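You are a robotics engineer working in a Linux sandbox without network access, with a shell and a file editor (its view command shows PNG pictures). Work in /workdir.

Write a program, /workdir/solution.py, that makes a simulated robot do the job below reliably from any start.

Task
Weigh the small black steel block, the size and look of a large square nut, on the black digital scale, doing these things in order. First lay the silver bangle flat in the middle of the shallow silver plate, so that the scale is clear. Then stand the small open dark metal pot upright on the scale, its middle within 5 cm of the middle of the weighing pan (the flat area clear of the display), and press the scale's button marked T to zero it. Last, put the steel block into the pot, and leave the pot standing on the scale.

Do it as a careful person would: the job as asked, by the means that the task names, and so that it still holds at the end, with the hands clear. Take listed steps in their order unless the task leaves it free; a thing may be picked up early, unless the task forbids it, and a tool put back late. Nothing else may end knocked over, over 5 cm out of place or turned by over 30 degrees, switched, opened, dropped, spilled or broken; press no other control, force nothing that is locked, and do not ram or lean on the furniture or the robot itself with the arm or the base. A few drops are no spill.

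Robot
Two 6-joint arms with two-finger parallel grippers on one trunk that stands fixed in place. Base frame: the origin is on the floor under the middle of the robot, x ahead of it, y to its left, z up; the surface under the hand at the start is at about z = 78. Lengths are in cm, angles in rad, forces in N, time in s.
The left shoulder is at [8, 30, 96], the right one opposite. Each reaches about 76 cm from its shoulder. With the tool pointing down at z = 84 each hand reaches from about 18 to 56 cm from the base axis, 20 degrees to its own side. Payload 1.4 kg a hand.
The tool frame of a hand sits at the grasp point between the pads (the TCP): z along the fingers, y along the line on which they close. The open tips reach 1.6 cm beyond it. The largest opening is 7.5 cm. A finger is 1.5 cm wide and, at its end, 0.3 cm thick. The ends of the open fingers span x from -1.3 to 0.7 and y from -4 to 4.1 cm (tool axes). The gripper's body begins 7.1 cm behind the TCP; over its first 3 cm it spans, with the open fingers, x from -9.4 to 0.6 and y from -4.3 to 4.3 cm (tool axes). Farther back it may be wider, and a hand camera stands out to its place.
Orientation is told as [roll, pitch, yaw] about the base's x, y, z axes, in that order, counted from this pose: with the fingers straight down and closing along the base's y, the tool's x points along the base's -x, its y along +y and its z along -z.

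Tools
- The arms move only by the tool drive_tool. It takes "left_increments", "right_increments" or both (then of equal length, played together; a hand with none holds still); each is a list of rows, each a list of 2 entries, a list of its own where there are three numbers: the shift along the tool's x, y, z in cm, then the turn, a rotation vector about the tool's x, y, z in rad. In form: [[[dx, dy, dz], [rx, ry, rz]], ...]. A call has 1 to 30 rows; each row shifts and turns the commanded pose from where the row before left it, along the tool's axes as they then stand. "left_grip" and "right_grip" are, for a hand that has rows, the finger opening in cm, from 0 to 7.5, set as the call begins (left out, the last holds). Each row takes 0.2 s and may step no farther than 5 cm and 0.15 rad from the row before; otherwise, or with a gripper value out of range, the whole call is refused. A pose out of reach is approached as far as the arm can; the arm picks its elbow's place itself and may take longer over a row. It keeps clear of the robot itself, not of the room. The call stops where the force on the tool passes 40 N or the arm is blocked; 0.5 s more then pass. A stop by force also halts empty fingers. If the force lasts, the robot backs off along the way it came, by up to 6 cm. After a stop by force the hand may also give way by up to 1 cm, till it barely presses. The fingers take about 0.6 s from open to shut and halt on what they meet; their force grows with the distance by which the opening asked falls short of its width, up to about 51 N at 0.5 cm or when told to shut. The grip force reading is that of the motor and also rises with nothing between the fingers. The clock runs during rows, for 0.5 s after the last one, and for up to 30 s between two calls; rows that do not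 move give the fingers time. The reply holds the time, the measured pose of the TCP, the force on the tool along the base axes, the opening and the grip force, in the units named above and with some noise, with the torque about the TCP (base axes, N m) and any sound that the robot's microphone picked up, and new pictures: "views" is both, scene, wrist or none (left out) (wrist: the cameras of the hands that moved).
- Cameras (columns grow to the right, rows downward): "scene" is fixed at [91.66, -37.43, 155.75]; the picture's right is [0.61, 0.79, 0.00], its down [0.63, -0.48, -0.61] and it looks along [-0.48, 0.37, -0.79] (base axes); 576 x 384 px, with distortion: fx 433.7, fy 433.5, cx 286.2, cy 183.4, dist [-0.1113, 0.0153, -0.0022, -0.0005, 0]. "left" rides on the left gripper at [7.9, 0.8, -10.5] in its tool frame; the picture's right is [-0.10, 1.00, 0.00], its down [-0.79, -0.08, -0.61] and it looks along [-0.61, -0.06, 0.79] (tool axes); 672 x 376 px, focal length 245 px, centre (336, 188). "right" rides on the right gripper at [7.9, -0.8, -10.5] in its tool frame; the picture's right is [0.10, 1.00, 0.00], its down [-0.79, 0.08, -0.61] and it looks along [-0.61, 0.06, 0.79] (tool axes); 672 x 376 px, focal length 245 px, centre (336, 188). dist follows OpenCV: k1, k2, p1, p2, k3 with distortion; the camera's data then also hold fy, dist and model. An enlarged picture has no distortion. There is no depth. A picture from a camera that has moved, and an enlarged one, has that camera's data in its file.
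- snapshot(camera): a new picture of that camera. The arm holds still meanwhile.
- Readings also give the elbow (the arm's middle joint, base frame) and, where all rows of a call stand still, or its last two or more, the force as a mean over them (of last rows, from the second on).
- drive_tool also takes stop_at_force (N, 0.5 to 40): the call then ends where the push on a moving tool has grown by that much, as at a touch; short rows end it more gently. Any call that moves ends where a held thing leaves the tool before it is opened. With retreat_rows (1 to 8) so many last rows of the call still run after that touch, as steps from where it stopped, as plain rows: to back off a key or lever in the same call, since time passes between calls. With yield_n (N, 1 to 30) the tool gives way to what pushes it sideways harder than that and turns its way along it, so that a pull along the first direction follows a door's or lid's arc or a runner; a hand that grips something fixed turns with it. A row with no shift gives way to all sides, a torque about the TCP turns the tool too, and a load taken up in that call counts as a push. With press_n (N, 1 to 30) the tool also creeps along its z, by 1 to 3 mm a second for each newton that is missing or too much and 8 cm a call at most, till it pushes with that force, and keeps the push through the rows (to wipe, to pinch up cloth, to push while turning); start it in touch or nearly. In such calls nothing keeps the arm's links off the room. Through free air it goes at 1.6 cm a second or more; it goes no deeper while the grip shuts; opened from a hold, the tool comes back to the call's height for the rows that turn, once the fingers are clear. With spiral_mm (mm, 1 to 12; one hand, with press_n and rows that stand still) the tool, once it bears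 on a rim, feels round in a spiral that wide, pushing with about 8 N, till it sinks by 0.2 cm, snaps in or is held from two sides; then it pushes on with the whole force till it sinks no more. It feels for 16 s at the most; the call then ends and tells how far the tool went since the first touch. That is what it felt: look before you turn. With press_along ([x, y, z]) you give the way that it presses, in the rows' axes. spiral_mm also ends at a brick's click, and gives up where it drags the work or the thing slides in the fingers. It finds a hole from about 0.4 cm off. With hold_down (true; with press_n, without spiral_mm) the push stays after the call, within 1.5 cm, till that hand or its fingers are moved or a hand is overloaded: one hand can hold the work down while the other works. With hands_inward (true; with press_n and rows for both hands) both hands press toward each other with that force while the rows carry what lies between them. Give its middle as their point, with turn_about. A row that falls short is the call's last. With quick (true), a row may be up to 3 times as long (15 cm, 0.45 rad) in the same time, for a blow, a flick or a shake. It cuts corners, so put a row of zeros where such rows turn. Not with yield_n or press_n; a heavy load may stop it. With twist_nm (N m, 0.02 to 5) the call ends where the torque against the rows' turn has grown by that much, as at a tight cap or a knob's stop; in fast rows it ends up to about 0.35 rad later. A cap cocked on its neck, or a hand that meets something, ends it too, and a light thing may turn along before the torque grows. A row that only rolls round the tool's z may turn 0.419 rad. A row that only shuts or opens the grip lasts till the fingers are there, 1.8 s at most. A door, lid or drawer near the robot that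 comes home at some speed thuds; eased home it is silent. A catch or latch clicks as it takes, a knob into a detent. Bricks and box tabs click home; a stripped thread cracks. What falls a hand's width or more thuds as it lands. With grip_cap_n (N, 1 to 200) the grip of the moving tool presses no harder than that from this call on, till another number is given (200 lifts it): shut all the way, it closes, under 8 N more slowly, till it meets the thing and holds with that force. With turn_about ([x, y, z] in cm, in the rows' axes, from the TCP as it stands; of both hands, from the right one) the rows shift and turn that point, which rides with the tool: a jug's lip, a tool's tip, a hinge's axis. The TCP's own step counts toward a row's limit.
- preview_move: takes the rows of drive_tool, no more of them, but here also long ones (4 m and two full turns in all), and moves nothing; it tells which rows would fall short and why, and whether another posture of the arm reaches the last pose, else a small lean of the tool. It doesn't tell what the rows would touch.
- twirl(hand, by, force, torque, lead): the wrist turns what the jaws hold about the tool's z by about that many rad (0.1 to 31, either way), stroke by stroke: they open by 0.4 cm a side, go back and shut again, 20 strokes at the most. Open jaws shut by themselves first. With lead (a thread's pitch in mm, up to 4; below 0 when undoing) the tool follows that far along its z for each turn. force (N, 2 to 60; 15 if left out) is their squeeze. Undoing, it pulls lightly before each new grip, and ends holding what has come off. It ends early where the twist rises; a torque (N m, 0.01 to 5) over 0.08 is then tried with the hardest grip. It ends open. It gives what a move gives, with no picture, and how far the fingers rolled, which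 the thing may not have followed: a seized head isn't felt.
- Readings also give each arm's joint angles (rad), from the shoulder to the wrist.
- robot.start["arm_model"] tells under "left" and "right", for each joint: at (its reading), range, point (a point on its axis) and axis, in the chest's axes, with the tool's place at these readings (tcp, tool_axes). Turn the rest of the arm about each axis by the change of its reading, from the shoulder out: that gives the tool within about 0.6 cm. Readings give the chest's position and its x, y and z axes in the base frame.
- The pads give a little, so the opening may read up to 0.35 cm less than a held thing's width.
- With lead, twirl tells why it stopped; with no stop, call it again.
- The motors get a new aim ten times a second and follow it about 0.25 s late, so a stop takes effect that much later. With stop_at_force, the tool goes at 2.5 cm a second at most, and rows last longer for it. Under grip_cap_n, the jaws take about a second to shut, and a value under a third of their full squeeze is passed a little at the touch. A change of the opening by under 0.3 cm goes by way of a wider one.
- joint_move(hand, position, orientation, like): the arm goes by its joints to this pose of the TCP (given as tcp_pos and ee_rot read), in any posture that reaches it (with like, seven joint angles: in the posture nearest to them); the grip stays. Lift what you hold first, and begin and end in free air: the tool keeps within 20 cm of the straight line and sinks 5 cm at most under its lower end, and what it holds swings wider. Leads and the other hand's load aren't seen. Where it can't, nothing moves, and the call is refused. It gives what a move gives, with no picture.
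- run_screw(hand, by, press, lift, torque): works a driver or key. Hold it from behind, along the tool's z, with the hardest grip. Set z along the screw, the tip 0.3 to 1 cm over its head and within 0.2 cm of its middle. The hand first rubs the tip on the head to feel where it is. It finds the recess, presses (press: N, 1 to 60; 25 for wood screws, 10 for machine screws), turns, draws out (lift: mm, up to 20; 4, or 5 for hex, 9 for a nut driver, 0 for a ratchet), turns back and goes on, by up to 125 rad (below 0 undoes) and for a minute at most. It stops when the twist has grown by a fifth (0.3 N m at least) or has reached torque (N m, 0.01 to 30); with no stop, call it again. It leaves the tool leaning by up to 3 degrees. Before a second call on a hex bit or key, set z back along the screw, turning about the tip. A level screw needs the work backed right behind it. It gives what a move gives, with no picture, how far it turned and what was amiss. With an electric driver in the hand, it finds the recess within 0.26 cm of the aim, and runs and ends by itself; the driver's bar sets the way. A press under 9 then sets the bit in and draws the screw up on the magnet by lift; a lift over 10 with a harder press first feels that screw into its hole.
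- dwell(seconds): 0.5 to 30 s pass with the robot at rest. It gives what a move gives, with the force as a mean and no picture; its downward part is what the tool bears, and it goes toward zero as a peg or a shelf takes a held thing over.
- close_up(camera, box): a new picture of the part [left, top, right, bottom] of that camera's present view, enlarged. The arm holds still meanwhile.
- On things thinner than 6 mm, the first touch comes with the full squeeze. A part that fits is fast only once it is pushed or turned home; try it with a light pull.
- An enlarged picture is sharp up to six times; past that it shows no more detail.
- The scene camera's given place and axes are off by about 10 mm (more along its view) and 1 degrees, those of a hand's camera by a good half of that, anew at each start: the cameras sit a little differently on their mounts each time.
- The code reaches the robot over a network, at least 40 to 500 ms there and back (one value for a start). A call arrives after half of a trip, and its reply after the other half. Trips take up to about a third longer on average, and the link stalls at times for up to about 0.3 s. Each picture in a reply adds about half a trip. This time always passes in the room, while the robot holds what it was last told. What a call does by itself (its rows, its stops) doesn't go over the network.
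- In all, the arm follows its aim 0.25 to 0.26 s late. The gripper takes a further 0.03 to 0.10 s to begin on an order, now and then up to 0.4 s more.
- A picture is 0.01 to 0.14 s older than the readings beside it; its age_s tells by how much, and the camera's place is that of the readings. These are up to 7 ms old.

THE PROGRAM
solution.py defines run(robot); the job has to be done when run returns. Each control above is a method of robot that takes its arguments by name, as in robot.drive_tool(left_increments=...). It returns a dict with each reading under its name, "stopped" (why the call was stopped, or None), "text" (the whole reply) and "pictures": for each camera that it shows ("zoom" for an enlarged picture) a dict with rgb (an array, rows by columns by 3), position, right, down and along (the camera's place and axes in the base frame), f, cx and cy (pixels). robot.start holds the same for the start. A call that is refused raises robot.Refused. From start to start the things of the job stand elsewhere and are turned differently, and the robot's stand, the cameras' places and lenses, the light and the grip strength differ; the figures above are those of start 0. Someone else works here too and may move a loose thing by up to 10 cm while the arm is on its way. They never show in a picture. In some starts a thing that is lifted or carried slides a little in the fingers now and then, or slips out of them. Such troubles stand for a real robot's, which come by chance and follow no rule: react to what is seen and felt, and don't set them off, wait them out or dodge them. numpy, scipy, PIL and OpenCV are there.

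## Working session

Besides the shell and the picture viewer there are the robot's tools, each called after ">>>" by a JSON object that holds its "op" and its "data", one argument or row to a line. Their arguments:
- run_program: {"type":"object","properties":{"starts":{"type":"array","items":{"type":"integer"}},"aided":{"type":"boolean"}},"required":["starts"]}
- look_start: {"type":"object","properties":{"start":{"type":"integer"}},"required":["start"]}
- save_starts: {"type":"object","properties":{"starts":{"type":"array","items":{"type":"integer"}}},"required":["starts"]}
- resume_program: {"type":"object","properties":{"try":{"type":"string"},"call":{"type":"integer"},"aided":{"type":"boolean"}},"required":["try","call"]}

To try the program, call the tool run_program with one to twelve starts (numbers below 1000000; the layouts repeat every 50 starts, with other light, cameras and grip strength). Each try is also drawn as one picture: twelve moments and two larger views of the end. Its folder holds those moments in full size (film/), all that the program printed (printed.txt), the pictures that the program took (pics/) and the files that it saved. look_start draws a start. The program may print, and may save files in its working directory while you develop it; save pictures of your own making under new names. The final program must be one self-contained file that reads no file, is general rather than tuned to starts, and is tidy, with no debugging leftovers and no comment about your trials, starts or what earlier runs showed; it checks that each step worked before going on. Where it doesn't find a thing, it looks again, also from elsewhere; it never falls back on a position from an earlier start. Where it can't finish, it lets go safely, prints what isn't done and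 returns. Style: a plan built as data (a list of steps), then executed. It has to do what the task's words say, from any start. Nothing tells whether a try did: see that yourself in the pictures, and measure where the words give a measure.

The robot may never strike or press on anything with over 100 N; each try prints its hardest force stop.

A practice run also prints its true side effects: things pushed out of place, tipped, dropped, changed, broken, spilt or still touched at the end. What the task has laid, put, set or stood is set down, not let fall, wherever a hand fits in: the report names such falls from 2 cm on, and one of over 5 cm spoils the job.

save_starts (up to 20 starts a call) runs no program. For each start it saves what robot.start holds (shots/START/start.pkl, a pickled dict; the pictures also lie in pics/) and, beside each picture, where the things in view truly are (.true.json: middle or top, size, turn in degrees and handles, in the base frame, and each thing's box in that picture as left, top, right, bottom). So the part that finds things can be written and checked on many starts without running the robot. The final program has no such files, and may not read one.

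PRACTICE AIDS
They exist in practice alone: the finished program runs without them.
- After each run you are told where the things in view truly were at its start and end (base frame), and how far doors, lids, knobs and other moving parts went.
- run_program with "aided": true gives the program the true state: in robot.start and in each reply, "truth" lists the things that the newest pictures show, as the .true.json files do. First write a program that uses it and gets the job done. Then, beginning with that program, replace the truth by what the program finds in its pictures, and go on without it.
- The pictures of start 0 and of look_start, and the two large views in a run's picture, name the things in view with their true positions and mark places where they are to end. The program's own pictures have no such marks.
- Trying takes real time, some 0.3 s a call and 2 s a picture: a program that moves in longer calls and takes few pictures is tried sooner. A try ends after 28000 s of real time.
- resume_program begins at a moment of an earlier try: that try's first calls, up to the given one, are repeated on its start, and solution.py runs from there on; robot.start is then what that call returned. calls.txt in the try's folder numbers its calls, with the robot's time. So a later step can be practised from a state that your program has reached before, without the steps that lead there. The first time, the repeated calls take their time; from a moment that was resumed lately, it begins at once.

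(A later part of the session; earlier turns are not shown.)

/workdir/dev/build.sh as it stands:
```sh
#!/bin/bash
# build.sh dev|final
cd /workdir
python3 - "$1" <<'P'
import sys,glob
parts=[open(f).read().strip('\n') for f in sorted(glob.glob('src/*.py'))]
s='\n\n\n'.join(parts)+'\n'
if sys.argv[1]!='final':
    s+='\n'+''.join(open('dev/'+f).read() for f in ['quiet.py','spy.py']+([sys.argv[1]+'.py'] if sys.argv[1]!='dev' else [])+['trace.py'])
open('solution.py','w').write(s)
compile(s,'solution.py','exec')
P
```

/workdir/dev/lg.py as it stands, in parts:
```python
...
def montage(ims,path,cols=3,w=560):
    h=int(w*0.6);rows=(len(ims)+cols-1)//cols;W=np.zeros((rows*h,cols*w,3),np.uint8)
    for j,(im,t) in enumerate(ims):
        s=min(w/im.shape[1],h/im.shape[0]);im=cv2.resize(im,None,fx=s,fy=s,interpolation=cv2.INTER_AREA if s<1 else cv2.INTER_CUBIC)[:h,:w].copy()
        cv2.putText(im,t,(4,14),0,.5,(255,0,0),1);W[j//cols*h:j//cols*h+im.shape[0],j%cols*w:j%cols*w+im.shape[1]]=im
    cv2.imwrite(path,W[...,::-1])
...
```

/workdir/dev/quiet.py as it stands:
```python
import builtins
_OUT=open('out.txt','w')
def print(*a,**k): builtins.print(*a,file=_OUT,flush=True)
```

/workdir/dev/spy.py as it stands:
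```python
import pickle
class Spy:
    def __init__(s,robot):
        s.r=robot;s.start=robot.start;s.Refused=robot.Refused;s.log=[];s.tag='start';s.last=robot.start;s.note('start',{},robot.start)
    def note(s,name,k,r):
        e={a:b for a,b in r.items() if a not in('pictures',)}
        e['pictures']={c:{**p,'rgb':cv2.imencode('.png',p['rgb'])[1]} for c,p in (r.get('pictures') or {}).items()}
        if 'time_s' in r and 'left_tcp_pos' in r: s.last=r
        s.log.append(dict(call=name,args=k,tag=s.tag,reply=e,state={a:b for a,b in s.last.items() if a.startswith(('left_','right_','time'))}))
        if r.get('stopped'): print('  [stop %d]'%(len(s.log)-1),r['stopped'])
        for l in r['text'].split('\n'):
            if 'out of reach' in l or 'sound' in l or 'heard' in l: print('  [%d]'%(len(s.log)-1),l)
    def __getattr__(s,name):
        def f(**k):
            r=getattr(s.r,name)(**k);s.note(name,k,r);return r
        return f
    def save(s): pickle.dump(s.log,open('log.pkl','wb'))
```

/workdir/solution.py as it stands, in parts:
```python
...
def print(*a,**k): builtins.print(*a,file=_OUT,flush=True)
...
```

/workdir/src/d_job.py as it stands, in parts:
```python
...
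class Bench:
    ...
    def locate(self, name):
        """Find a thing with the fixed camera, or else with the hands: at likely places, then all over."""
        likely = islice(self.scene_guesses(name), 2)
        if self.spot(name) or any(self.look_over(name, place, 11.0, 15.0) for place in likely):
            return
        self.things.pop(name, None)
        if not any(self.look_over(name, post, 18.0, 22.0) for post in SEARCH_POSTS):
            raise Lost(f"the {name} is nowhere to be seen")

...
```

```bash
cd /workdir && sed -n '/^LEFT block/,$p' runs/024_start104/out.txt | grep -vE "zoom +(scale|plate|pot|bangle)" | cut -c1-140 | head -70; echo ....; sed -n '/^LEFT block/,$p' runs/024_start164/out.txt | grep -vE "zoom +(scale|plate|pot|bangle)" | cut -c1-140 | head -50
```

```text
LEFT block at [50.4  1.  78. ] tilt 0 scale-local [ 3.61 10.14  0.  ] to plate 12.8
Setback: injected
  zero? True
  [343] zoom   block  m0.85 v0.40 n0.80 err [ 0.72 -1.78  0.  ]  UP 0 0s 
Step: put the steel block into the pot
  [348] right  scale  m0.43 v0.31 n0.18 err [1.52 2.16 0.  ] lift 0.03 slant [-0.1 -0. ]  MISS
  [348] right  scale  m0.43 v0.31 n0.22 err [1.54 2.17 0.  ] lift 0.03 slant [-0.2  0. ]  MISS
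  [348] right  block  m0.67 v1.00 n0.41 err [0.08 2.19 0.  ] lift 0.01 slant [-0. -0.] UP 0 0s MISS
  [348] right  block  m0.68 v0.48 n0.67 err [ 8.15 -6.74  0.  ] lift 0.01 slant [-0. -0.] UP 0 1s MISS
  [350] right  scale  m0.80 v0.39 n0.26 err [-0.25  1.55  0.  ] lift 0.40 slant [ 0.3 -0.5]  
  [350] right  scale  m0.80 v0.39 n0.28 err [-0.26  1.55  0.  ] lift 0.39 slant [ 0.3 -0.5]  
  [350] right  block  m0.90 v0.77 n0.53 err [0.   1.47 0.  ] lift 0.01 slant [-0. -0.] UP 0 0s 
  [353] right  block  m0.91 v0.49 n0.37 err [0.79 0.62 0.  ] lift -0.01 slant [-0. -0.] UP 0 0s 
  [356] right  block  m0.75 v1.00 n0.39 err [-0.22  1.94  0.  ] lift 0.04 slant [ 0. -0.] UP 0 0s 
  [356] right  block  m0.75 v0.40 n0.75 err [ 7.81 -9.17  0.  ] lift 0.00 slant [-0. -0.] UP 0 1s 
  [359] right  block  m0.80 v0.46 n0.76 err [1.85 0.15 0.  ] lift 0.01 slant [ 0. -0.] UP 0 0s 
  [359] right  block  m0.76 v0.83 n0.47 err [1.27 1.65 0.  ] lift 0.06 slant [0. 0.] UP 0 1s 
  [362] right  block  m0.73 v1.00 n0.40 err [-0.14  2.11  0.  ] lift 0.01 slant [0. 0.] UP 0 0s 
  [362] right  block  m0.73 v1.00 n0.68 err [-0.14  2.11  0.  ] lift 0.01 slant [0. 0.] UP 0 1s 
  [365] right  block  m0.53 v1.00 n0.51 err [2.84 3.72 1.5 ] lift 0.08 slant [0. 0.] UP 0 0s MISS
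  [365] right  block  m0.51 v1.00 n0.44 err [1.76 5.02 0.  ] lift -0.01 slant [ 0. -0.] UP 0 1s MISS
  [stop 366] stopped in row 2 (right hand): the force on the tool passed its limit at 40 N (the readings are from after the stop); the comma
Setback: right arm: stopped in row 2 (right hand): the force on the tool passed its limit at 40 N (the readings are from after the stop); th
  zero? True
  [373] zoom   block  m0.75 v0.87 n0.58 err [ 0.54 -0.28  0.  ]  UP 0 0s 
  [373] zoom   block  m0.75 v0.87 n0.58 err [ 0.54 -0.28  0.  ]  UP 0 1s 
Step: put the steel block into the pot
  [378] left   block  m0.73 v0.84 n0.52 err [ 0.02 -0.46  0.  ] lift -0.05 slant [0. 0.] UP 0 0s 
  [378] left   block  m0.73 v0.84 n0.56 err [ 0.02 -0.46  0.  ] lift -0.05 slant [0. 0.] UP 0 1s 
  [382] left   block  m0.87 v0.95 n0.77 err [ 0.05 -0.67  0.  ] lift -0.13 slant [-0.  0.] UP 0 0s 
  [400] feel True [ 0.07 -0.17  1.57] rise 0.18
  [403] left   block  m0.53 v0.36 n0.50 err [-1.16 -1.94  0.  ] lift 0.00 slant [ 0. -0.] UP 0 0s MISS
Setback: the fingers did not close well on the block
  zero? True
  [413] zoom   block  m0.74 v0.90 n0.64 err [ 0.53 -0.28  0.  ]  UP 0 0s 
  [413] zoom   block  m0.74 v0.90 n0.41 err [ 0.53 -0.28  0.  ]  UP 0 1s 
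Step: put the steel block into the pot
  [418] left   block  m0.67 v1.00 n0.54 err [-0.17  1.27  0.  ] lift -0.09 slant [0. 0.] UP 0 0s MISS
  [418] left   block  m0.66 v1.00 n0.65 err [-0.33  1.66  0.  ] lift 0.10 slant [-0.  0.] UP 0 1s MISS
  [420] left   block  m0.67 v1.00 n0.47 err [-0.89  0.91  0.  ] lift 0.03 slant [-0.  0.] UP 0 0s MISS
  [420] left   block  m0.67 v1.00 n0.48 err [-0.89  0.91  0.  ] lift 0.03 slant [-0.  0.] UP 0 2s MISS
Setback: the block is not where it was
  zero? True
  [427] zoom   block  m0.86 v0.42 n0.76 err [ 0.71 -1.78  0.  ]  UP 0 0s 
Step: put the steel block into the pot
  [432] right  scale  m0.47 v0.25 n0.16 err [-0.48  1.9   0.  ] lift -0.01 slant [ 0.3 -0.1]  MISS
  [432] right  scale  m0.47 v0.25 n0.22 err [-0.48  1.9   0.  ] lift -0.01 slant [ 0.3 -0.1]  MISS
  [432] right  block  m0.70 v1.00 n0.43 err [-0.19  1.87  0.  ] lift 0.04 slant [ 0. -0.] UP 0 0s 
  [432] right  block  m0.70 v1.00 n0.49 err [-0.19  1.87  0.  ] lift 0.04 slant [ 0. -0.] UP 0 1s 
  [435] right  block  m0.79 v1.00 n0.45 err [-0.55  2.02  0.  ] lift -0.09 slant [0. 0.] UP 0 0s 
  [435] right  block  m0.78 v1.00 n0.51 err [-0.55  2.03  0.  ] lift -0.10 slant [0. 0.] UP 0 2s 
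  [438] right  block  m0.70 v1.00 n0.48 err [-0.31  1.96  0.  ] lift 0.10 slant [-0. -0.] UP 0 0s 
  [438] right  block  m0.72 v1.00 n0.48 err [-0.36  2.02  0.  ] lift -0.06 slant [-0. -0.] UP 0 1s 
  [442] feel True [-0.06  0.07  2.65] rise -0.63
Setback: the fingers landed on the block
  zero? True
  [449] zoom   block  m0.76 v0.85 n0.65 err [ 0.53 -0.29  0.  ]  UP 0 0s 
  [449] zoom   block  m0.76 v0.87 n0.64 err [ 0.52 -0.29  0.  ]  UP 0 1s 
Step: put the steel block into the pot
  [454] left   block  m0.67 v1.00 n0.44 err [-0.31  1.59  0.  ] lift 0.06 slant [-0. -0.] UP 0 0s MISS
  [454] left   block  m0.67 v1.00 n0.53 err [-0.31  1.59  0.  ] lift 0.06 slant [-0. -0.] UP 0 1s MISS
  [456] left   block  m0.67 v1.00 n0.45 err [-0.89  0.9   0.  ] lift 0.03 slant [-0.  0.] UP 0 0s MISS
  [456] left   block  m0.67 v1.00 n0.49 err [-0.89  0.9   0.  ] lift 0.03 slant [-0.  0.] UP 0 2s MISS
Setback: the block is not where it was
  zero? True
  [463] zoom   block  m0.84 v0.41 n0.76 err [ 0.59 -1.8   0.  ]  UP 0 0s 
Not done: put the steel block into the pot
calls 464 time 675.2
....
LEFT block at [27.7  5.1 78. ] tilt 0 scale-local [-12.07   4.97   0.  ] to plate 29.5
Setback: injected
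  zero? True
  [324] zoom   block  m0.94 v0.68 n0.33 err [-0.12  0.03  0.  ]  UP 0 0s 
Step: put the steel block into the pot
  [329] right  block  m0.64 v1.00 n0.40 err [-1.11  0.86  0.  ] lift -0.02 slant [-0.  0.] UP 0 0s MISS
  [329] right  block  m0.71 v1.00 n0.68 err [-7.14 10.89  0.  ] lift 0.01 slant [0. 0.] UP 0 1s 
  [337] right  block  m0.69 v1.00 n0.67 err [-0.94  1.13  0.  ] lift 0.05 slant [0. 0.] UP 0 0s 
  [337] right  block  m0.76 v1.00 n0.69 err [-8.21  8.63  0.  ] lift -0.20 slant [-0. -0.] UP 0 1s 
  [352] feel True [-0.03  0.01  0.91] rise -0.08
  [355] right  block  m0.55 v1.00 n0.46 err [-1.7   0.51  0.  ] lift -0.02 slant [ 0. -0.] UP 0 0s MISS
   true block [27.7  5.1 78. ] -> [28.   4.8 78. ] tilt 0
Setback: the fingers did not close well on the block
  zero? True
  [366] zoom   block  m0.94 v0.65 n0.38 err [-0.11  0.11  0.  ]  UP 0 0s 
Step: put the steel block into the pot
  [371] left   block  m0.85 v1.00 n0.55 err [-0.28  0.03  0.  ] lift 0.02 slant [-0.  0.] UP 0 0s 
  [374] left   block  m0.81 v1.00 n0.46 err [-0.21  0.35  0.  ] lift -0.12 slant [-0.  0.] UP 0 0s 
  [384] feel True [ 0.07 -0.05  1.82] rise 0.37
Setback: the fingers landed on the block
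  zero? True
  [391] zoom   block  m0.94 v0.62 n0.31 err [-0.12  0.11  0.  ]  UP 0 0s 
Step: put the steel block into the pot
  [396] left   block  m0.87 v1.00 n0.48 err [-0.2  -0.05  0.  ] lift -0.07 slant [-0.  0.] UP 0 0s 
  [400] left   block  m0.76 v0.97 n0.59 err [ 0.15 -0.01  0.  ] lift -0.15 slant [-0.  0.] UP 0 0s 
  [400] left   block  m0.76 v0.97 n0.59 err [ 0.15 -0.01  0.  ] lift -0.15 slant [-0.  0.] UP 0 1s 
  [408] feel True [-0.02  0.07  2.23] rise 0.59
Setback: the fingers landed on the block
  zero? True
  [415] zoom   block  m0.93 v0.62 n0.30 err [-0.11  0.11  0.  ]  UP 0 0s 
Step: put the steel block into the pot
  [420] right  block  m0.68 v1.00 n0.42 err [-1.35  0.38  0.  ] lift -0.11 slant [-0.  0.] UP 0 0s MISS
  [420] right  block  m0.84 v1.00 n0.68 err [-7.28  8.51  0.  ] lift 0.12 slant [0. 0.] UP 0 1s 
  [423] right  block  m0.38 v1.00 n0.38 err [-10.15   9.93   0.  ] lift 0.01 slant [0. 0.] UP 0 0s MISS
  [423] right  block  m0.78 v1.00 n0.65 err [-3.04  1.98  0.  ] lift 0.01 slant [0. 0.] UP 0 1s 
  [426] right  block  m0.75 v1.00 n0.51 err [-1.61  0.32  0.  ] lift 0.18 slant [ 0. -0.] UP 0 0s 
  [426] right  block  m0.76 v1.00 n0.75 err [-7.44 13.4   0.  ] lift -0.01 slant [-0. -0.] UP 0 1s 
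  [429] right  block  m0.71 v1.00 n0.53 err [-1.24  0.22  0.  ] lift 0.04 slant [0. 0.] UP 0 0s 
  [429] right  block  m0.74 v1.00 n0.74 err [-7.29  5.3   0.  ] lift 0.10 slant [0. 0.] UP 0 1s 
  [432] right  block  m0.71 v1.00 n0.47 err [-2.36  1.86  0.  ] lift -0.10 slant [0. 0.] UP 0 0s 
  [432] right  block  m0.71 v1.00 n0.49 err [-2.36  1.86  0.  ] lift -0.10 slant [0. 0.] UP 0 1s 
  [435] right  block  m0.79 v1.00 n0.50 err [-2.38  2.11  0.  ] lift -0.10 slant [0. 0.] UP 0 0s 
  [435] right  block  m0.79 v1.00 n0.63 err [-2.38  2.11  0.  ] lift -0.10 slant [0. 0.] UP 0 1s 
  [439] right  block  m0.75 v1.00 n0.52 err [-1.73  1.43  0.  ] lift -0.04 slant [-0.  0.] UP 0 0s 
  [439] right  block  m0.75 v1.00 n0.52 err [-1.73  1.43  0.  ] lift -0.04 slant [-0.  0.] UP 0 1s 
  [458] feel True [-0.05  0.06 -0.73] rise -1.08
  [463] right  block  m0.74 v1.00 n0.49 err [-1.58  1.51  0.  ] lift 0.04 slant [-0.  0.] UP 0 0s 
  [466] grip right 2.17 tilt 15 r 42
  [471] right  scale  m0.87 v0.39 n0.55 err [-0.35  0.73  0.  ] lift -0.19 slant [-0.1  1. ]  
  [471] right  pot    m0.90 v0.86 n0.27 err [-0.21  0.59  0.05] lift 0.20 slant [0.2 0.3]  
```

```bash
cd /workdir && python3 dev/lg.py calls runs/024_start104 356 369 | cut -c1-260; python3 dev/lg.py pics runs/024_start104 343 348 353 359 362 365
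```

```text
356 r 504.0 1 sum [0. 0. 0.] p [49.16, 0.6, 87.67] F [-5.2, -5.2, -0.7] w 4.45 0.1  
357 preview_move {'right_increments': [[[-0.5102048063660205, 1.0558919867116 every row is in reach
358 r 510.3 20 sum [-0.17 -1.55  0.24] p [51.74, 0.87, 87.72] F [-12.2, -4.5, -3.2] w 4.45 0.1  
359 r 511.1 1 sum [0. 0. 0.] p [51.85, 0.96, 87.94] F [-11.7, -4.5, -2.7] w 4.45 0.0  
360 preview_move {'right_increments': [[[0.6307398323572714, -1.1672042845232 every row is in reach
361 r 517.6 21 sum [ 0.6   0.08 -0.48] p [49.83, 0.08, 87.31] F [-4.0, -3.0, -0.2] w 4.45 0.0  
362 r 518.5 1 sum [0. 0. 0.] p [49.83, 0.09, 87.32] F [-3.0, -2.2, -0.8] w 4.45 0.1  
363 preview_move {'right_increments': [[[0.012032549001549453, 1.947391886017 every row is in reach
364 r 524.8 20 sum [-0.43 -0.8   0.34] p [53.23, 1.83, 88.35] F [-14.0, -6.0, -4.3] w 4.45 0.0  
365 r 525.6 1 sum [0. 0. 0.] p [52.83, 1.6, 87.5] F [-24.1, -11.4, -5.8] w 4.45 0.2  
366 r 528.2 19 sum [-1.6   2.51 -6.93] p [51.75, 1.0, 84.27] F [3.3, 1.9, -1.0] w 4.45 0.0 stopped in row 2 (right hand): the force on the tool passed its limit at 40 N (the readings are from after the stop); the commanded pose is now the measured one 
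367 r 533.8 25 sum [ 32.18   3.26 -27.88] p [22.15, -34.19, 101.22] F [4.5, 1.8, 3.3] w 4.45 0.1  
368 close_up {'camera': 'scene', 'box': [129, 150, 431, 352]} 
```

View /workdir/dev/w.png

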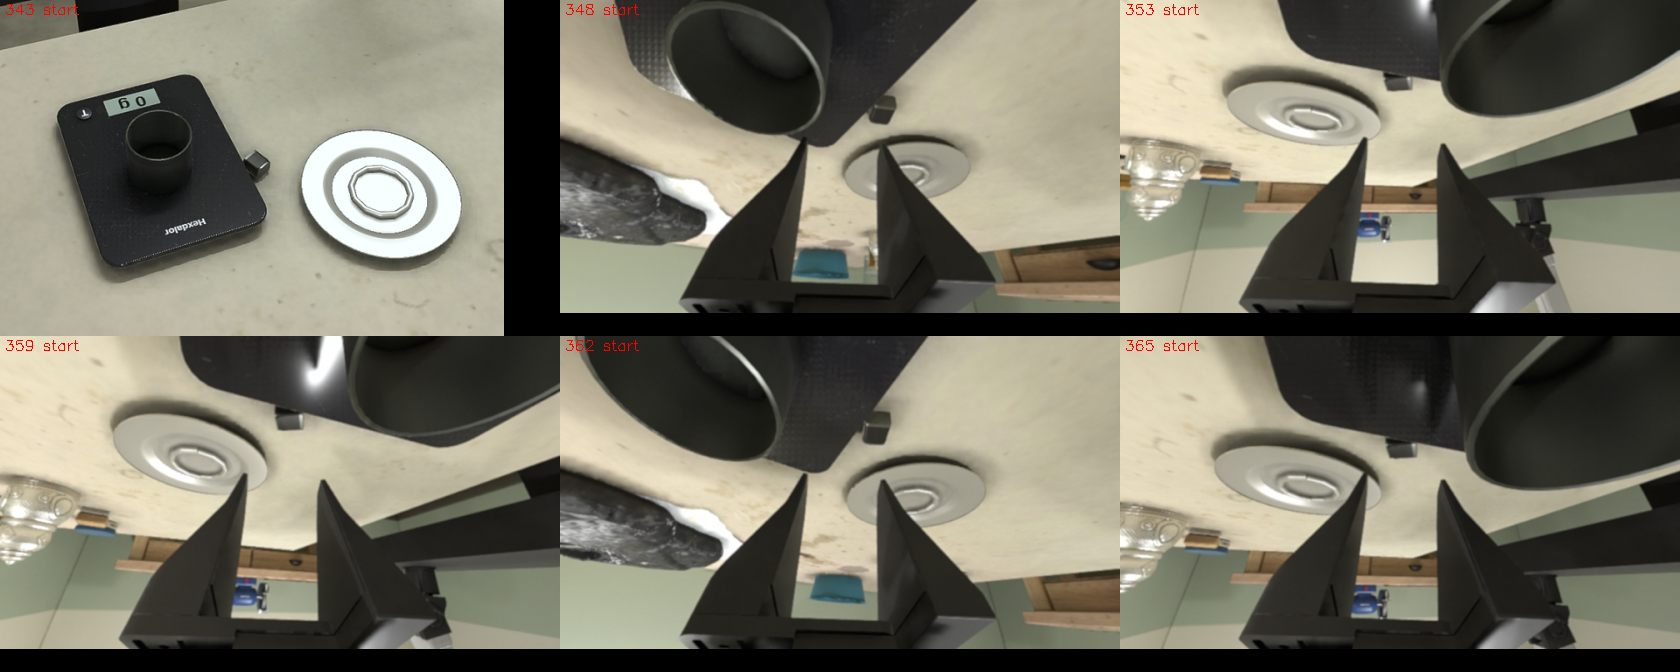

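```bash
cd /workdir; dev/build.sh final && awk 'length>104{print FILENAME": "FNR": "length}' solution.py; python3 -m pyflakes solution.py 2>&1 | head; python3 - <<'E'
import ast,re,collections
src=open('/workdir/solution.py').read();t=ast.parse(src)
words=collections.Counter(re.findall(r'[A-Za-z_]\w*',src))
names=set()
for n in ast.walk(t):
    if isinstance(n,(ast.FunctionDef,ast.ClassDef)): names.add(n.name)
    if isinstance(n,ast.Name) and isinstance(n.ctx,ast.Store): names.add(n.id)
    if isinstance(n,ast.Attribute) and isinstance(n.ctx,ast.Store): names.add(n.attr)
    if isinstance(n,ast.alias): names.add(n.asname or n.name)
print([n for n in names if words[n]<2], len(src.splitlines()))
print(re.findall(r'.*(?:truth|open\(|pickle|debug|TODO|start \d).*',src))
E
```

```text
solution.py: 1008: 106
python3.13: No module named pyflakes
['run', '__add__', '__getitem__', '__matmul__'] 1450
[]
```

```bash
cd /workdir && sed -n 1008p solution.py && python3 - <<'E'
p='src/d_job.py';s=open(p).read()
s=s.replace('"""Find a thing with the fixed camera, or else with the hands: at likely places, then all over."""','"""Find a thing with the fixed camera, else with the hands: at likely places, then all over."""')
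open(p,'w').write(s)
E
dev/build.sh final; awk 'length>104{print FNR": "length}' solution.py; md5sum solution.py
```

```text
        """Find a thing with the fixed camera, or else with the hands: at likely places, then all over."""
7f11b8d2cbabc61dd7ed11d849130cfc  solution.py
```

>>> {"op": "run_program", "data": {
  "starts": [32,33,34,35,36,37,38,39,40,41,42,43]
}}

```text
start 32: the program ran to its end; ended at 448 s after 280 calls; force stops 0; side effects: none; picture: runs/025_start32/film.png
truly, at the start (base frame, cm): silver bangle middle [53.8, -7.1, 80.1], turned -90.0 degrees; silver plate top [57.5, 25.0, 78.5], turned 94.0 degrees; punch pot middle [63.6, -33.0, 80.7], turned 95.0 degrees; scale pan top [53.8, -7.1, 79.8], turned -90.0 degrees; scale tare button middle [43.4, -12.6, 79.9], slid to -0.0 (shut 0.0, open 0.2); steel die block middle [45.7, 15.2, 78.8], turned 59.0 degrees; scale middle [52.0, -7.1, 78.9], turned -90.0 degrees; silver offering plate middle [57.5, 25.0, 78.8], turned 94.0 degrees; middle left upper drawer middle [47.7, -12.5, 63.7], slid to 0.0 (shut 0.0, open 34.0); far left upper drawer middle [47.7, 44.5, 63.7], slid to 0.0 (shut 0.0, open 34.0)
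truly, at the end (base frame, cm): silver bangle middle [57.8, 25.2, 78.8], turned -76.0 degrees; silver plate top [57.5, 25.0, 78.5], turned 95.0 degrees; punch pot middle [53.9, -6.4, 82.5], turned 126.0 degrees; scale pan top [53.8, -7.1, 79.8], turned -90.0 degrees; scale tare button middle [43.4, -12.6, 79.9], slid to -0.0 (shut 0.0, open 0.2); steel die block middle [54.3, -6.3, 81.0], turned 24.0 degrees; silver offering plate middle [57.5, 25.0, 78.8], turned 95.0 degrees
truly, parts that move: scale tare button slides from 0 (shut) to 2 (open) mm: -0 at the start, -0 to 1.9 on the way, -0 at the end; middle left upper drawer slides from 0 (shut) to 340 (open) mm: 0 at the start, 0 to 0 on the way, 0 at the end; far left upper drawer slides from 0 (shut) to 340 (open) mm: 0 at the start, 0 to 0 on the way, 0 at the end; middle left lower drawer slides from 0 (shut) to 340 (open) mm: 0 at the start, 0 to 0 on the way, 0 at the end; far left lower drawer slides from 0 (shut) to 340 (open) mm: 0 at the start, 0 to 0 on the way, 0 at the end
Step: lay the bangle flat in the middle of the plate
Step: stand the pot on the middle of the weighing pan
Step: press T to zero the scale
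Step: put the steel block into the pot
Done: the block is in the pot on the zeroed scale.

start 33: the program ran to its end; ended at 458 s after 311 calls; force stops 0; side effects: none; picture: runs/025_start33/film.png
truly, at the start (base frame, cm): silver bangle middle [48.8, -17.6, 80.1], turned -90.0 degrees; silver plate top [59.6, 14.6, 78.5], turned -154.0 degrees; punch pot middle [54.4, -34.1, 80.7], turned 83.0 degrees; scale pan top [48.8, -17.6, 79.8], turned -90.0 degrees; scale tare button middle [38.4, -23.1, 79.9], slid to -0.0 (shut 0.0, open 0.2); steel die block middle [45.3, 5.7, 78.8], turned -65.0 degrees; scale middle [47.0, -17.6, 78.9], turned -90.0 degrees; silver offering plate middle [59.6, 14.6, 78.8], turned -154.0 degrees; middle left upper drawer middle [42.7, -17.5, 63.7], slid to 0.0 (shut 0.0, open 34.0)
truly, at the end (base frame, cm): silver bangle middle [60.1, 14.7, 78.8], turned -49.0 degrees; silver plate top [59.6, 14.6, 78.5], turned -155.0 degrees; punch pot middle [47.3, -16.4, 82.5], turned 108.0 degrees; scale pan top [48.8, -17.6, 79.8], turned -90.0 degrees; scale tare button middle [38.4, -23.1, 79.9], slid to -0.0 (shut 0.0, open 0.2); steel die block middle [47.8, -16.3, 81.0], turned -69.0 degrees; scale middle [47.0, -17.6, 78.9], turned -90.0 degrees
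truly, parts that move: scale tare button slides from 0 (shut) to 2 (open) mm: -0 at the start, -0 to 2 on the way, -0 at the end; middle left upper drawer slides from 0 (shut) to 340 (open) mm: 0 at the start, 0 to 0 on the way, 0 at the end; middle left lower drawer slides from 0 (shut) to 340 (open) mm: 0 at the start, 0 to 0 on the way, 0 at the end; far left lower drawer slides from 0 (shut) to 340 (open) mm: 0 at the start, 0 to 0 on the way, 0 at the end; far left upper drawer slides from 0 (shut) to 340 (open) mm: 0 at the start, 0 to 0 on the way, 0 at the end
Step: lay the bangle flat in the middle of the plate
Step: stand the pot on the middle of the weighing pan
Step: press T to zero the scale
Step: put the steel block into the pot
Done: the block is in the pot on the zeroed scale.

start 34: the program ran to its end; ended at 365 s after 255 calls; force stops 0; side effects: none; picture: runs/025_start34/film.png
truly, at the start (base frame, cm): silver bangle middle [45.4, 0.0, 80.1], turned -90.0 degrees; silver plate top [42.7, 29.3, 78.5], turned 174.0 degrees; punch pot middle [56.9, -15.5, 80.7], turned 66.0 degrees; scale pan top [45.4, 0.0, 79.8], turned -90.0 degrees; scale tare button middle [35.0, -5.5, 79.9], slid to -0.0 (shut 0.0, open 0.2); steel die block middle [28.9, 17.5, 78.8], turned -167.0 degrees; scale middle [43.6, 0.0, 78.9], turned -90.0 degrees; silver offering plate middle [42.7, 29.3, 78.8], turned 174.0 degrees; middle left upper drawer middle [42.7, -12.5, 63.7], slid to 0.0 (shut 0.0, open 34.0)
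truly, at the end (base frame, cm): silver bangle middle [42.7, 29.3, 78.8], turned -58.0 degrees; silver plate top [42.7, 29.3, 78.5], turned 174.0 degrees; punch pot middle [45.5, 0.5, 82.5], turned 92.0 degrees; scale pan top [45.4, 0.0, 79.8], turned -90.0 degrees; scale tare button middle [35.0, -5.5, 79.9], slid to -0.0 (shut 0.0, open 0.2); steel die block middle [45.7, 0.3, 81.0], turned 145.0 degrees; silver offering plate middle [42.7, 29.3, 78.8], turned 174.0 degrees
truly, parts that move: scale tare button slides from 0 (shut) to 2 (open) mm: -0 at the start, -0 to 2 on the way, -0 at the end; middle left upper drawer slides from 0 (shut) to 340 (open) mm: 0 at the start, 0 to 0 on the way, 0 at the end; far left upper drawer slides from 0 (shut) to 340 (open) mm: 0 at the start, 0 to 0 on the way, 0 at the end; middle left lower drawer slides from 0 (shut) to 340 (open) mm: 0 at the start, 0 to 0 on the way, 0 at the end; far left lower drawer slides from 0 (shut) to 340 (open) mm: 0 at the start, 0 to 0 on the way, 0 at the end
Step: lay the bangle flat in the middle of the plate
Step: stand the pot on the middle of the weighing pan
Step: press T to zero the scale
Step: put the steel block into the pot
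Done: the block is in the pot on the zeroed scale.

start 35: the program ran to its end; ended at 363 s after 275 calls; force stops 0; side effects: none; picture: runs/025_start35/film.png
truly, at the start (base frame, cm): silver bangle middle [60.7, -5.0, 80.1], turned -90.0 degrees; silver plate top [63.4, 24.2, 78.5], turned -29.0 degrees; punch pot middle [54.8, -26.3, 80.7], turned 56.0 degrees; scale pan top [60.7, -5.0, 79.8], turned -90.0 degrees; scale tare button middle [50.3, -10.5, 79.9], slid to -0.0 (shut 0.0, open 0.2); steel die block middle [49.3, 16.2, 78.8], turned -137.0 degrees; scale middle [58.9, -5.0, 78.9], turned -90.0 degrees
truly, at the end (base frame, cm): silver bangle middle [63.6, 24.3, 78.8], turned -78.0 degrees; silver plate top [63.4, 24.2, 78.5], turned -28.0 degrees; punch pot middle [59.1, -4.7, 82.5], turned 77.0 degrees; scale pan top [60.7, -5.0, 79.8], turned -90.0 degrees; scale tare button middle [50.3, -10.5, 79.9], slid to -0.0 (shut 0.0, open 0.2)
truly, parts that move: scale tare button slides from 0 (shut) to 2 (open) mm: -0 at the start, -0 to 2 on the way, -0 at the end; middle left upper drawer slides from 0 (shut) to 340 (open) mm: 0 at the start, 0 to 0 on the way, 0 at the end; middle left lower drawer slides from 0 (shut) to 340 (open) mm: 0 at the start, 0 to 0 on the way, 0 at the end; far left upper drawer slides from 0 (shut) to 340 (open) mm: 0 at the start, 0 to 0 on the way, 0 at the end; far left lower drawer slides from 0 (shut) to 340 (open) mm: 0 at the start, 0 to 0 on the way, 0 at the end
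Step: lay the bangle flat in the middle of the plate
Step: stand the pot on the middle of the weighing pan
Step: press T to zero the scale
Step: put the steel block into the pot
Done: the block is in the pot on the zeroed scale.

start 36: the program ran to its end; ended at 385 s after 266 calls; force stops 0; side effects: none; picture: runs/025_start36/film.png
truly, at the start (base frame, cm): silver bangle middle [48.8, -11.4, 80.1], turned -90.0 degrees; silver plate top [66.4, 9.8, 78.5], turned 135.0 degrees; punch pot middle [61.8, -33.1, 80.7], turned 119.0 degrees; scale pan top [48.8, -11.4, 79.8], turned -90.0 degrees; scale tare button middle [38.4, -16.9, 79.9], slid to -0.0 (shut 0.0, open 0.2); steel die block middle [39.7, 5.1, 78.8], turned 166.0 degrees; scale middle [47.0, -11.4, 78.9], turned -90.0 degrees; middle left upper drawer middle [42.7, -17.5, 63.7], slid to 0.0 (shut 0.0, open 34.0)
truly, at the end (base frame, cm): silver bangle middle [67.0, 9.7, 78.8], turned -53.0 degrees; silver plate top [66.4, 9.8, 78.5], turned 135.0 degrees; punch pot middle [49.0, -11.1, 82.5], turned 148.0 degrees; scale pan top [48.8, -11.4, 79.8], turned -90.0 degrees; scale tare button middle [38.4, -16.9, 79.9], slid to -0.0 (shut 0.0, open 0.2); scale middle [47.0, -11.4, 78.9], turned -90.0 degrees
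truly, parts that move: scale tare button slides from 0 (shut) to 2 (open) mm: -0 at the start, -0 to 2 on the way, -0 at the end; middle left upper drawer slides from 0 (shut) to 340 (open) mm: 0 at the start, 0 to 0 on the way, 0 at the end; far left upper drawer slides from 0 (shut) to 340 (open) mm: 0 at the start, 0 to 0 on the way, 0 at the end; middle left lower drawer slides from 0 (shut) to 340 (open) mm: 0 at the start, 0 to 0 on the way, 0 at the end
Step: lay the bangle flat in the middle of the plate
Step: stand the pot on the middle of the weighing pan
Step: press T to zero the scale
Step: put the steel block into the pot
Done: the block is in the pot on the zeroed scale.

start 37: the program ran to its end; ended at 317 s after 248 calls; force stops 0; side effects: none; picture: runs/025_start37/film.png
truly, at the start (base frame, cm): silver bangle middle [35.3, -5.0, 80.1], turned -90.0 degrees; silver plate top [48.7, 21.5, 78.5], turned -178.0 degrees; punch pot middle [43.2, -30.6, 80.7], turned 1.0 degrees; scale pan top [35.3, -5.0, 79.8], turned -90.0 degrees; scale tare button middle [24.9, -10.5, 79.9], slid to -0.0 (shut 0.0, open 0.2); steel die block middle [27.1, 15.5, 78.8], turned 132.0 degrees; scale middle [33.5, -5.0, 78.9], turned -90.0 degrees; silver offering plate middle [48.7, 21.5, 78.8], turned -178.0 degrees; far left upper drawer middle [42.7, 39.5, 63.7], slid to 0.0 (shut 0.0, open 34.0); middle left upper drawer middle [42.7, -17.5, 63.7], slid to 0.0 (shut 0.0, open 34.0); finished hollow crown middle [69.5, 36.0, 84.1], turned -90.0 degrees
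truly, at the end (base frame, cm): silver bangle middle [48.9, 21.8, 78.8], turned -55.0 degrees; silver plate top [48.8, 21.7, 78.5], turned -179.0 degrees; punch pot middle [35.2, -4.7, 82.5], turned 46.0 degrees; scale pan top [35.3, -5.0, 79.8], turned -90.0 degrees; scale tare button middle [24.9, -10.5, 79.9], slid to -0.0 (shut 0.0, open 0.2); steel die block middle [35.6, -5.1, 81.0], turned 130.0 degrees; silver offering plate middle [48.8, 21.7, 78.8], turned -179.0 degrees; scale middle [33.5, -5.0, 78.9], turned -90.0 degrees
truly, parts that move: scale tare button slides from 0 (shut) to 2 (open) mm: -0 at the start, -0 to 2 on the way, -0 at the end; far left upper drawer slides from 0 (shut) to 340 (open) mm: 0 at the start, 0 to 0 on the way, 0 at the end; middle left upper drawer slides from 0 (shut) to 340 (open) mm: 0 at the start, 0 to 0 on the way, 0 at the end; middle left lower drawer slides from 0 (shut) to 340 (open) mm: 0 at the start, 0 to 0 on the way, 0 at the end; far left lower drawer slides from 0 (shut) to 340 (open) mm: 0 at the start, 0 to 0 on the way, 0 at the end
Step: lay the bangle flat in the middle of the plate
Step: stand the pot on the middle of the weighing pan
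Step: press T to zero the scale
Step: put the steel block into the pot
Done: the block is in the pot on the zeroed scale.

start 38: the program ran to its end; ended at 327 s after 258 calls; force stops 0; side effects: none; picture: runs/025_start38/film.png
truly, at the start (base frame, cm): silver bangle middle [39.7, 0.0, 80.1], turned -90.0 degrees; silver plate top [40.2, 29.9, 78.5], turned 5.0 degrees; punch pot middle [58.0, -18.7, 80.7], turned 166.0 degrees; scale pan top [39.7, 0.0, 79.8], turned -90.0 degrees; scale tare button middle [29.3, -5.5, 79.9], slid to -0.0 (shut 0.0, open 0.2); steel die block middle [24.9, 21.9, 78.8], turned 110.0 degrees; scale middle [37.9, 0.0, 78.9], turned -90.0 degrees; silver offering plate middle [40.2, 29.9, 78.8], turned 5.0 degrees; middle left upper drawer middle [42.7, -12.5, 63.7], slid to 0.0 (shut 0.0, open 34.0)
truly, at the end (base frame, cm): silver bangle middle [40.4, 29.6, 78.8], turned -52.0 degrees; silver plate top [40.2, 29.5, 78.5], turned 5.0 degrees; punch pot middle [40.4, 0.9, 82.5], turned -174.0 degrees; scale pan top [39.7, 0.0, 79.8], turned -90.0 degrees; scale tare button middle [29.3, -5.5, 79.9], slid to -0.0 (shut 0.0, open 0.2); steel die block middle [40.9, 0.7, 81.0], turned 41.0 degrees; silver offering plate middle [40.2, 29.5, 78.8], turned 5.0 degrees; scale middle [37.9, 0.0, 78.9], turned -90.0 degrees; far left upper drawer middle [42.7, 44.5, 63.7], slid to 0.0 (shut 0.0, open 34.0)
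truly, parts that move: scale tare button slides from 0 (shut) to 2 (open) mm: -0 at the start, -0 to 2 on the way, -0 at the end; middle left upper drawer slides from 0 (shut) to 340 (open) mm: 0 at the start, 0 to 0 on the way, 0 at the end; far left upper drawer slides from 0 (shut) to 340 (open) mm: 0 at the start, 0 to 0 on the way, 0 at the end; middle left lower drawer slides from 0 (shut) to 340 (open) mm: 0 at the start, 0 to 0 on the way, 0 at the end; far left lower drawer slides from 0 (shut) to 340 (open) mm: 0 at the start, 0 to 0 on the way, 0 at the end
Step: lay the bangle flat in the middle of the plate
Step: stand the pot on the middle of the weighing pan
Step: press T to zero the scale
Step: put the steel block into the pot
Done: the block is in the pot on the zeroed scale.

start 39: the program ran to its end; ended at 357 s after 264 calls; force stops 0; side effects: none; picture: runs/025_start39/film.png
truly, at the start (base frame, cm): silver bangle middle [48.1, 0.0, 80.1], turned -90.0 degrees; silver plate top [57.1, 30.0, 78.5], turned 66.0 degrees; punch pot middle [40.6, -18.0, 80.7], turned -98.0 degrees; scale pan top [48.1, 0.0, 79.8], turned -90.0 degrees; scale tare button middle [37.7, -5.5, 79.9], slid to -0.0 (shut 0.0, open 0.2); steel die block middle [30.2, 5.2, 78.8], turned -81.0 degrees; scale middle [46.3, 0.0, 78.9], turned -90.0 degrees; middle left upper drawer middle [37.7, -12.5, 63.7], slid to 0.0 (shut 0.0, open 34.0)
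truly, at the end (base frame, cm): silver bangle middle [57.2, 30.1, 78.8], turned -49.0 degrees; silver plate top [57.1, 30.0, 78.5], turned 66.0 degrees; punch pot middle [47.9, 0.5, 82.5], turned -84.0 degrees; scale pan top [48.1, 0.0, 79.8], turned -90.0 degrees; scale tare button middle [37.7, -5.5, 79.9], slid to -0.0 (shut 0.0, open 0.2); steel die block middle [47.9, 0.6, 81.0], turned -41.0 degrees; silver offering plate middle [57.1, 30.0, 78.8], turned 66.0 degrees
truly, parts that move: scale tare button slides from 0 (shut) to 2 (open) mm: -0 at the start, -0 to 2 on the way, -0 at the end; middle left upper drawer slides from 0 (shut) to 340 (open) mm: 0 at the start, 0 to 0 on the way, 0 at the end; middle left lower drawer slides from 0 (shut) to 340 (open) mm: 0 at the start, 0 to 0 on the way, 0 at the end
Step: lay the bangle flat in the middle of the plate
Step: stand the pot on the middle of the weighing pan
Step: press T to zero the scale
Step: put the steel block into the pot
Done: the block is in the pot on the zeroed scale.

start 40: the program ran to its end; ended at 352 s after 267 calls; force stops 0; side effects: none; picture: runs/025_start40/film.png
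truly, at the start (base frame, cm): silver bangle middle [50.2, 0.0, 80.1], turned -90.0 degrees; silver plate top [57.5, 29.5, 78.5], turned 116.0 degrees; punch pot middle [58.1, -14.5, 80.7], turned -162.0 degrees; scale pan top [50.2, 0.0, 79.8], turned -90.0 degrees; scale tare button middle [39.8, -5.5, 79.9], slid to -0.0 (shut 0.0, open 0.2); steel die block middle [39.1, 17.5, 78.8], turned 94.0 degrees; scale middle [48.4, 0.0, 78.9], turned -90.0 degrees; silver offering plate middle [57.5, 29.5, 78.8], turned 116.0 degrees; middle left upper drawer middle [47.7, -12.5, 63.7], slid to 0.0 (shut 0.0, open 34.0)
truly, at the end (base frame, cm): silver bangle middle [57.9, 29.4, 78.8], turned -77.0 degrees; silver plate top [57.5, 29.4, 78.5], turned 116.0 degrees; punch pot middle [49.9, 0.7, 82.5], turned -145.0 degrees; scale pan top [50.2, 0.0, 79.8], turned -90.0 degrees; scale tare button middle [39.8, -5.5, 79.9], slid to -0.0 (shut 0.0, open 0.2); steel die block middle [51.2, 0.0, 81.0], turned 62.0 degrees; silver offering plate middle [57.5, 29.4, 78.8], turned 116.0 degrees
truly, parts that move: scale tare button slides from 0 (shut) to 2 (open) mm: -0 at the start, -0 to 2 on the way, -0 at the end; middle left upper drawer slides from 0 (shut) to 340 (open) mm: 0 at the start, 0 to 0 on the way, 0 at the end; middle left lower drawer slides from 0 (shut) to 340 (open) mm: 0 at the start, 0 to 0 on the way, 0 at the end; far left upper drawer slides from 0 (shut) to 340 (open) mm: 0 at the start, 0 to 0 on the way, 0 at the end; far left lower drawer slides from 0 (shut) to 340 (open) mm: 0 at the start, 0 to 0 on the way, 0 at the end
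Step: lay the bangle flat in the middle of the plate
Step: stand the pot on the middle of the weighing pan
Step: press T to zero the scale
Step: put the steel block into the pot
Done: the block is in the pot on the zeroed scale.

start 41: the program ran to its end; ended at 432 s after 263 calls; force stops 0; side effects: none; picture: runs/025_start41/film.png
truly, at the start (base frame, cm): silver bangle middle [46.3, 5.0, 80.1], turned -90.0 degrees; silver plate top [45.2, 35.0, 78.5], turned 10.0 degrees; punch pot middle [52.2, -13.0, 80.7], turned -142.0 degrees; scale pan top [46.3, 5.0, 79.8], turned -90.0 degrees; scale tare button middle [35.9, -0.5, 79.9], slid to -0.0 (shut 0.0, open 0.2); steel die block middle [44.4, 18.2, 78.8], turned -70.0 degrees; scale middle [44.5, 5.0, 78.9], turned -90.0 degrees; silver offering plate middle [45.2, 35.0, 78.8], turned 10.0 degrees; middle left upper drawer middle [47.7, -7.5, 63.7], slid to 0.0 (shut 0.0, open 34.0)
truly, at the end (base frame, cm): silver bangle middle [45.3, 35.1, 78.8], turned -49.0 degrees; silver plate top [45.2, 35.0, 78.5], turned 10.0 degrees; punch pot middle [46.3, 5.7, 82.5], turned -120.0 degrees; scale pan top [46.3, 5.0, 79.8], turned -90.0 degrees; scale tare button middle [35.9, -0.5, 79.9], slid to -0.0 (shut 0.0, open 0.2); steel die block middle [46.8, 5.4, 81.0], turned -33.0 degrees; silver offering plate middle [45.2, 35.0, 78.8], turned 10.0 degrees; scale middle [44.5, 5.0, 78.9], turned -90.0 degrees
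truly, parts that move: scale tare button slides from 0 (shut) to 2 (open) mm: -0 at the start, -0 to 2 on the way, -0 at the end; middle left upper drawer slides from 0 (shut) to 340 (open) mm: 0 at the start, 0 to 0 on the way, 0 at the end; middle left lower drawer slides from 0 (shut) to 340 (open) mm: 0 at the start, 0 to 0 on the way, 0 at the end; far left upper drawer slides from 0 (shut) to 340 (open) mm: 0 at the start, 0 to 0 on the way, 0 at the end; far left lower drawer slides from 0 (shut) to 340 (open) mm: 0 at the start, 0 to 0 on the way, 0 at the end
Step: lay the bangle flat in the middle of the plate
Step: stand the pot on the middle of the weighing pan
Step: press T to zero the scale
Step: put the steel block into the pot
Done: the block is in the pot on the zeroed scale.

start 42: the program ran to its end; ended at 401 s after 316 calls; force stops 0; side effects: none; picture: runs/025_start42/film.png
truly, at the start (base frame, cm): silver bangle middle [48.8, -6.8, 80.1], turned -90.0 degrees; silver plate top [59.9, 23.3, 78.5], turned -116.0 degrees; punch pot middle [61.9, -29.8, 80.7], turned -112.0 degrees; scale pan top [48.8, -6.8, 79.8], turned -90.0 degrees; scale tare button middle [38.4, -12.3, 79.9], slid to -0.0 (shut 0.0, open 0.2); steel die block middle [37.6, 13.2, 78.8], turned -114.0 degrees; scale middle [47.0, -6.8, 78.9], turned -90.0 degrees; middle left upper drawer middle [42.7, -7.5, 63.7], slid to 0.0 (shut 0.0, open 34.0); silver offering plate middle [59.9, 23.3, 78.8], turned -116.0 degrees
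truly, at the end (base frame, cm): silver bangle middle [59.9, 23.2, 78.8], turned -23.0 degrees; silver plate top [59.8, 23.2, 78.5], turned -116.0 degrees; punch pot middle [49.1, -6.5, 82.5], turned -73.0 degrees; scale pan top [48.8, -6.8, 79.8], turned -90.0 degrees; scale tare button middle [38.4, -12.3, 79.9], slid to -0.0 (shut 0.0, open 0.2); steel die block middle [49.6, -6.1, 81.0], turned -147.0 degrees; scale middle [47.0, -6.8, 78.9], turned -90.0 degrees
truly, parts that move: scale tare button slides from 0 (shut) to 2 (open) mm: -0 at the start, -0 to 2 on the way, -0 at the end; middle left upper drawer slides from 0 (shut) to 340 (open) mm: 0 at the start, 0 to 0 on the way, 0 at the end; far left upper drawer slides from 0 (shut) to 340 (open) mm: 0 at the start, 0 to 0 on the way, 0 at the end; middle left lower drawer slides from 0 (shut) to 340 (open) mm: 0 at the start, 0 to 0 on the way, 0 at the end; far left lower drawer slides from 0 (shut) to 340 (open) mm: 0 at the start, 0 to 0 on the way, 0 at the end
Step: lay the bangle flat in the middle of the plate
Step: stand the pot on the middle of the weighing pan
Step: press T to zero the scale
Step: put the steel block into the pot
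Done: the block is in the pot on the zeroed scale.

start 43: the program ran to its end; ended at 348 s after 260 calls; force stops 0; side effects: none; picture: runs/025_start43/film.png
truly, at the start (base frame, cm): silver bangle middle [53.6, 0.0, 80.1], turned -90.0 degrees; silver plate top [48.4, 29.8, 78.5], turned -160.0 degrees; punch pot middle [58.3, -14.4, 80.7], turned -100.0 degrees; scale pan top [53.6, 0.0, 79.8], turned -90.0 degrees; scale tare button middle [43.2, -5.5, 79.9], slid to -0.0 (shut 0.0, open 0.2); steel die block middle [32.7, 14.3, 78.8], turned -43.0 degrees; scale middle [51.8, 0.0, 78.9], turned -90.0 degrees; silver offering plate middle [48.4, 29.8, 78.8], turned -160.0 degrees; middle left upper drawer middle [37.7, -12.5, 63.7], slid to 0.0 (shut 0.0, open 34.0)
truly, at the end (base frame, cm): silver bangle middle [48.8, 29.7, 78.8], turned -40.0 degrees; silver plate top [48.4, 29.6, 78.5], turned -160.0 degrees; punch pot middle [54.2, 0.4, 82.5], turned -86.0 degrees; scale pan top [53.6, 0.0, 79.8], turned -90.0 degrees; scale tare button middle [43.2, -5.5, 79.9], slid to -0.0 (shut 0.0, open 0.2); steel die block middle [55.0, -0.1, 81.0], turned -34.0 degrees; silver offering plate middle [48.4, 29.6, 78.8], turned -160.0 degrees
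truly, parts that move: scale tare button slides from 0 (shut) to 2 (open) mm: -0 at the start, -0 to 2 on the way, -0 at the end; middle left upper drawer slides from 0 (shut) to 340 (open) mm: 0 at the start, 0 to 0 on the way, 0 at the end; far left upper drawer slides from 0 (shut) to 340 (open) mm: 0 at the start, 0 to 0 on the way, 0 at the end; far left lower drawer slides from 0 (shut) to 340 (open) mm: 0 at the start, 0 to 0 on the way, 0 at the end
Step: lay the bangle flat in the middle of the plate
Step: stand the pot on the middle of the weighing pan
Step: press T to zero the scale
Step: put the steel block into the pot
Done: the block is in the pot on the zeroed scale.
```

```bash
cd /workdir && cp solution.py dev/solution_run025.py && rm -rf dev/src_run025 && cp -r src dev/src_run025 && cat > dev/ends.py <<'E'
import sys,glob;sys.path.insert(0,'/workdir/dev')
from lg import *
from PIL import Image
ims=[]
for d in sorted(glob.glob(f'/workdir/runs/{int(sys.argv[1]):03d}_*'),key=lambda d:int(d.split('start')[1])):
    f=sorted(glob.glob(d+'/pics/*_zoom.png'))[-1];ims.append((np.array(Image.open(f).convert('RGB')),d.split('_')[-1]))
montage(ims,'/workdir/dev/w.png',cols=4,w=470)
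E
python3 dev/ends.py 25
```

```text
(no output)
```

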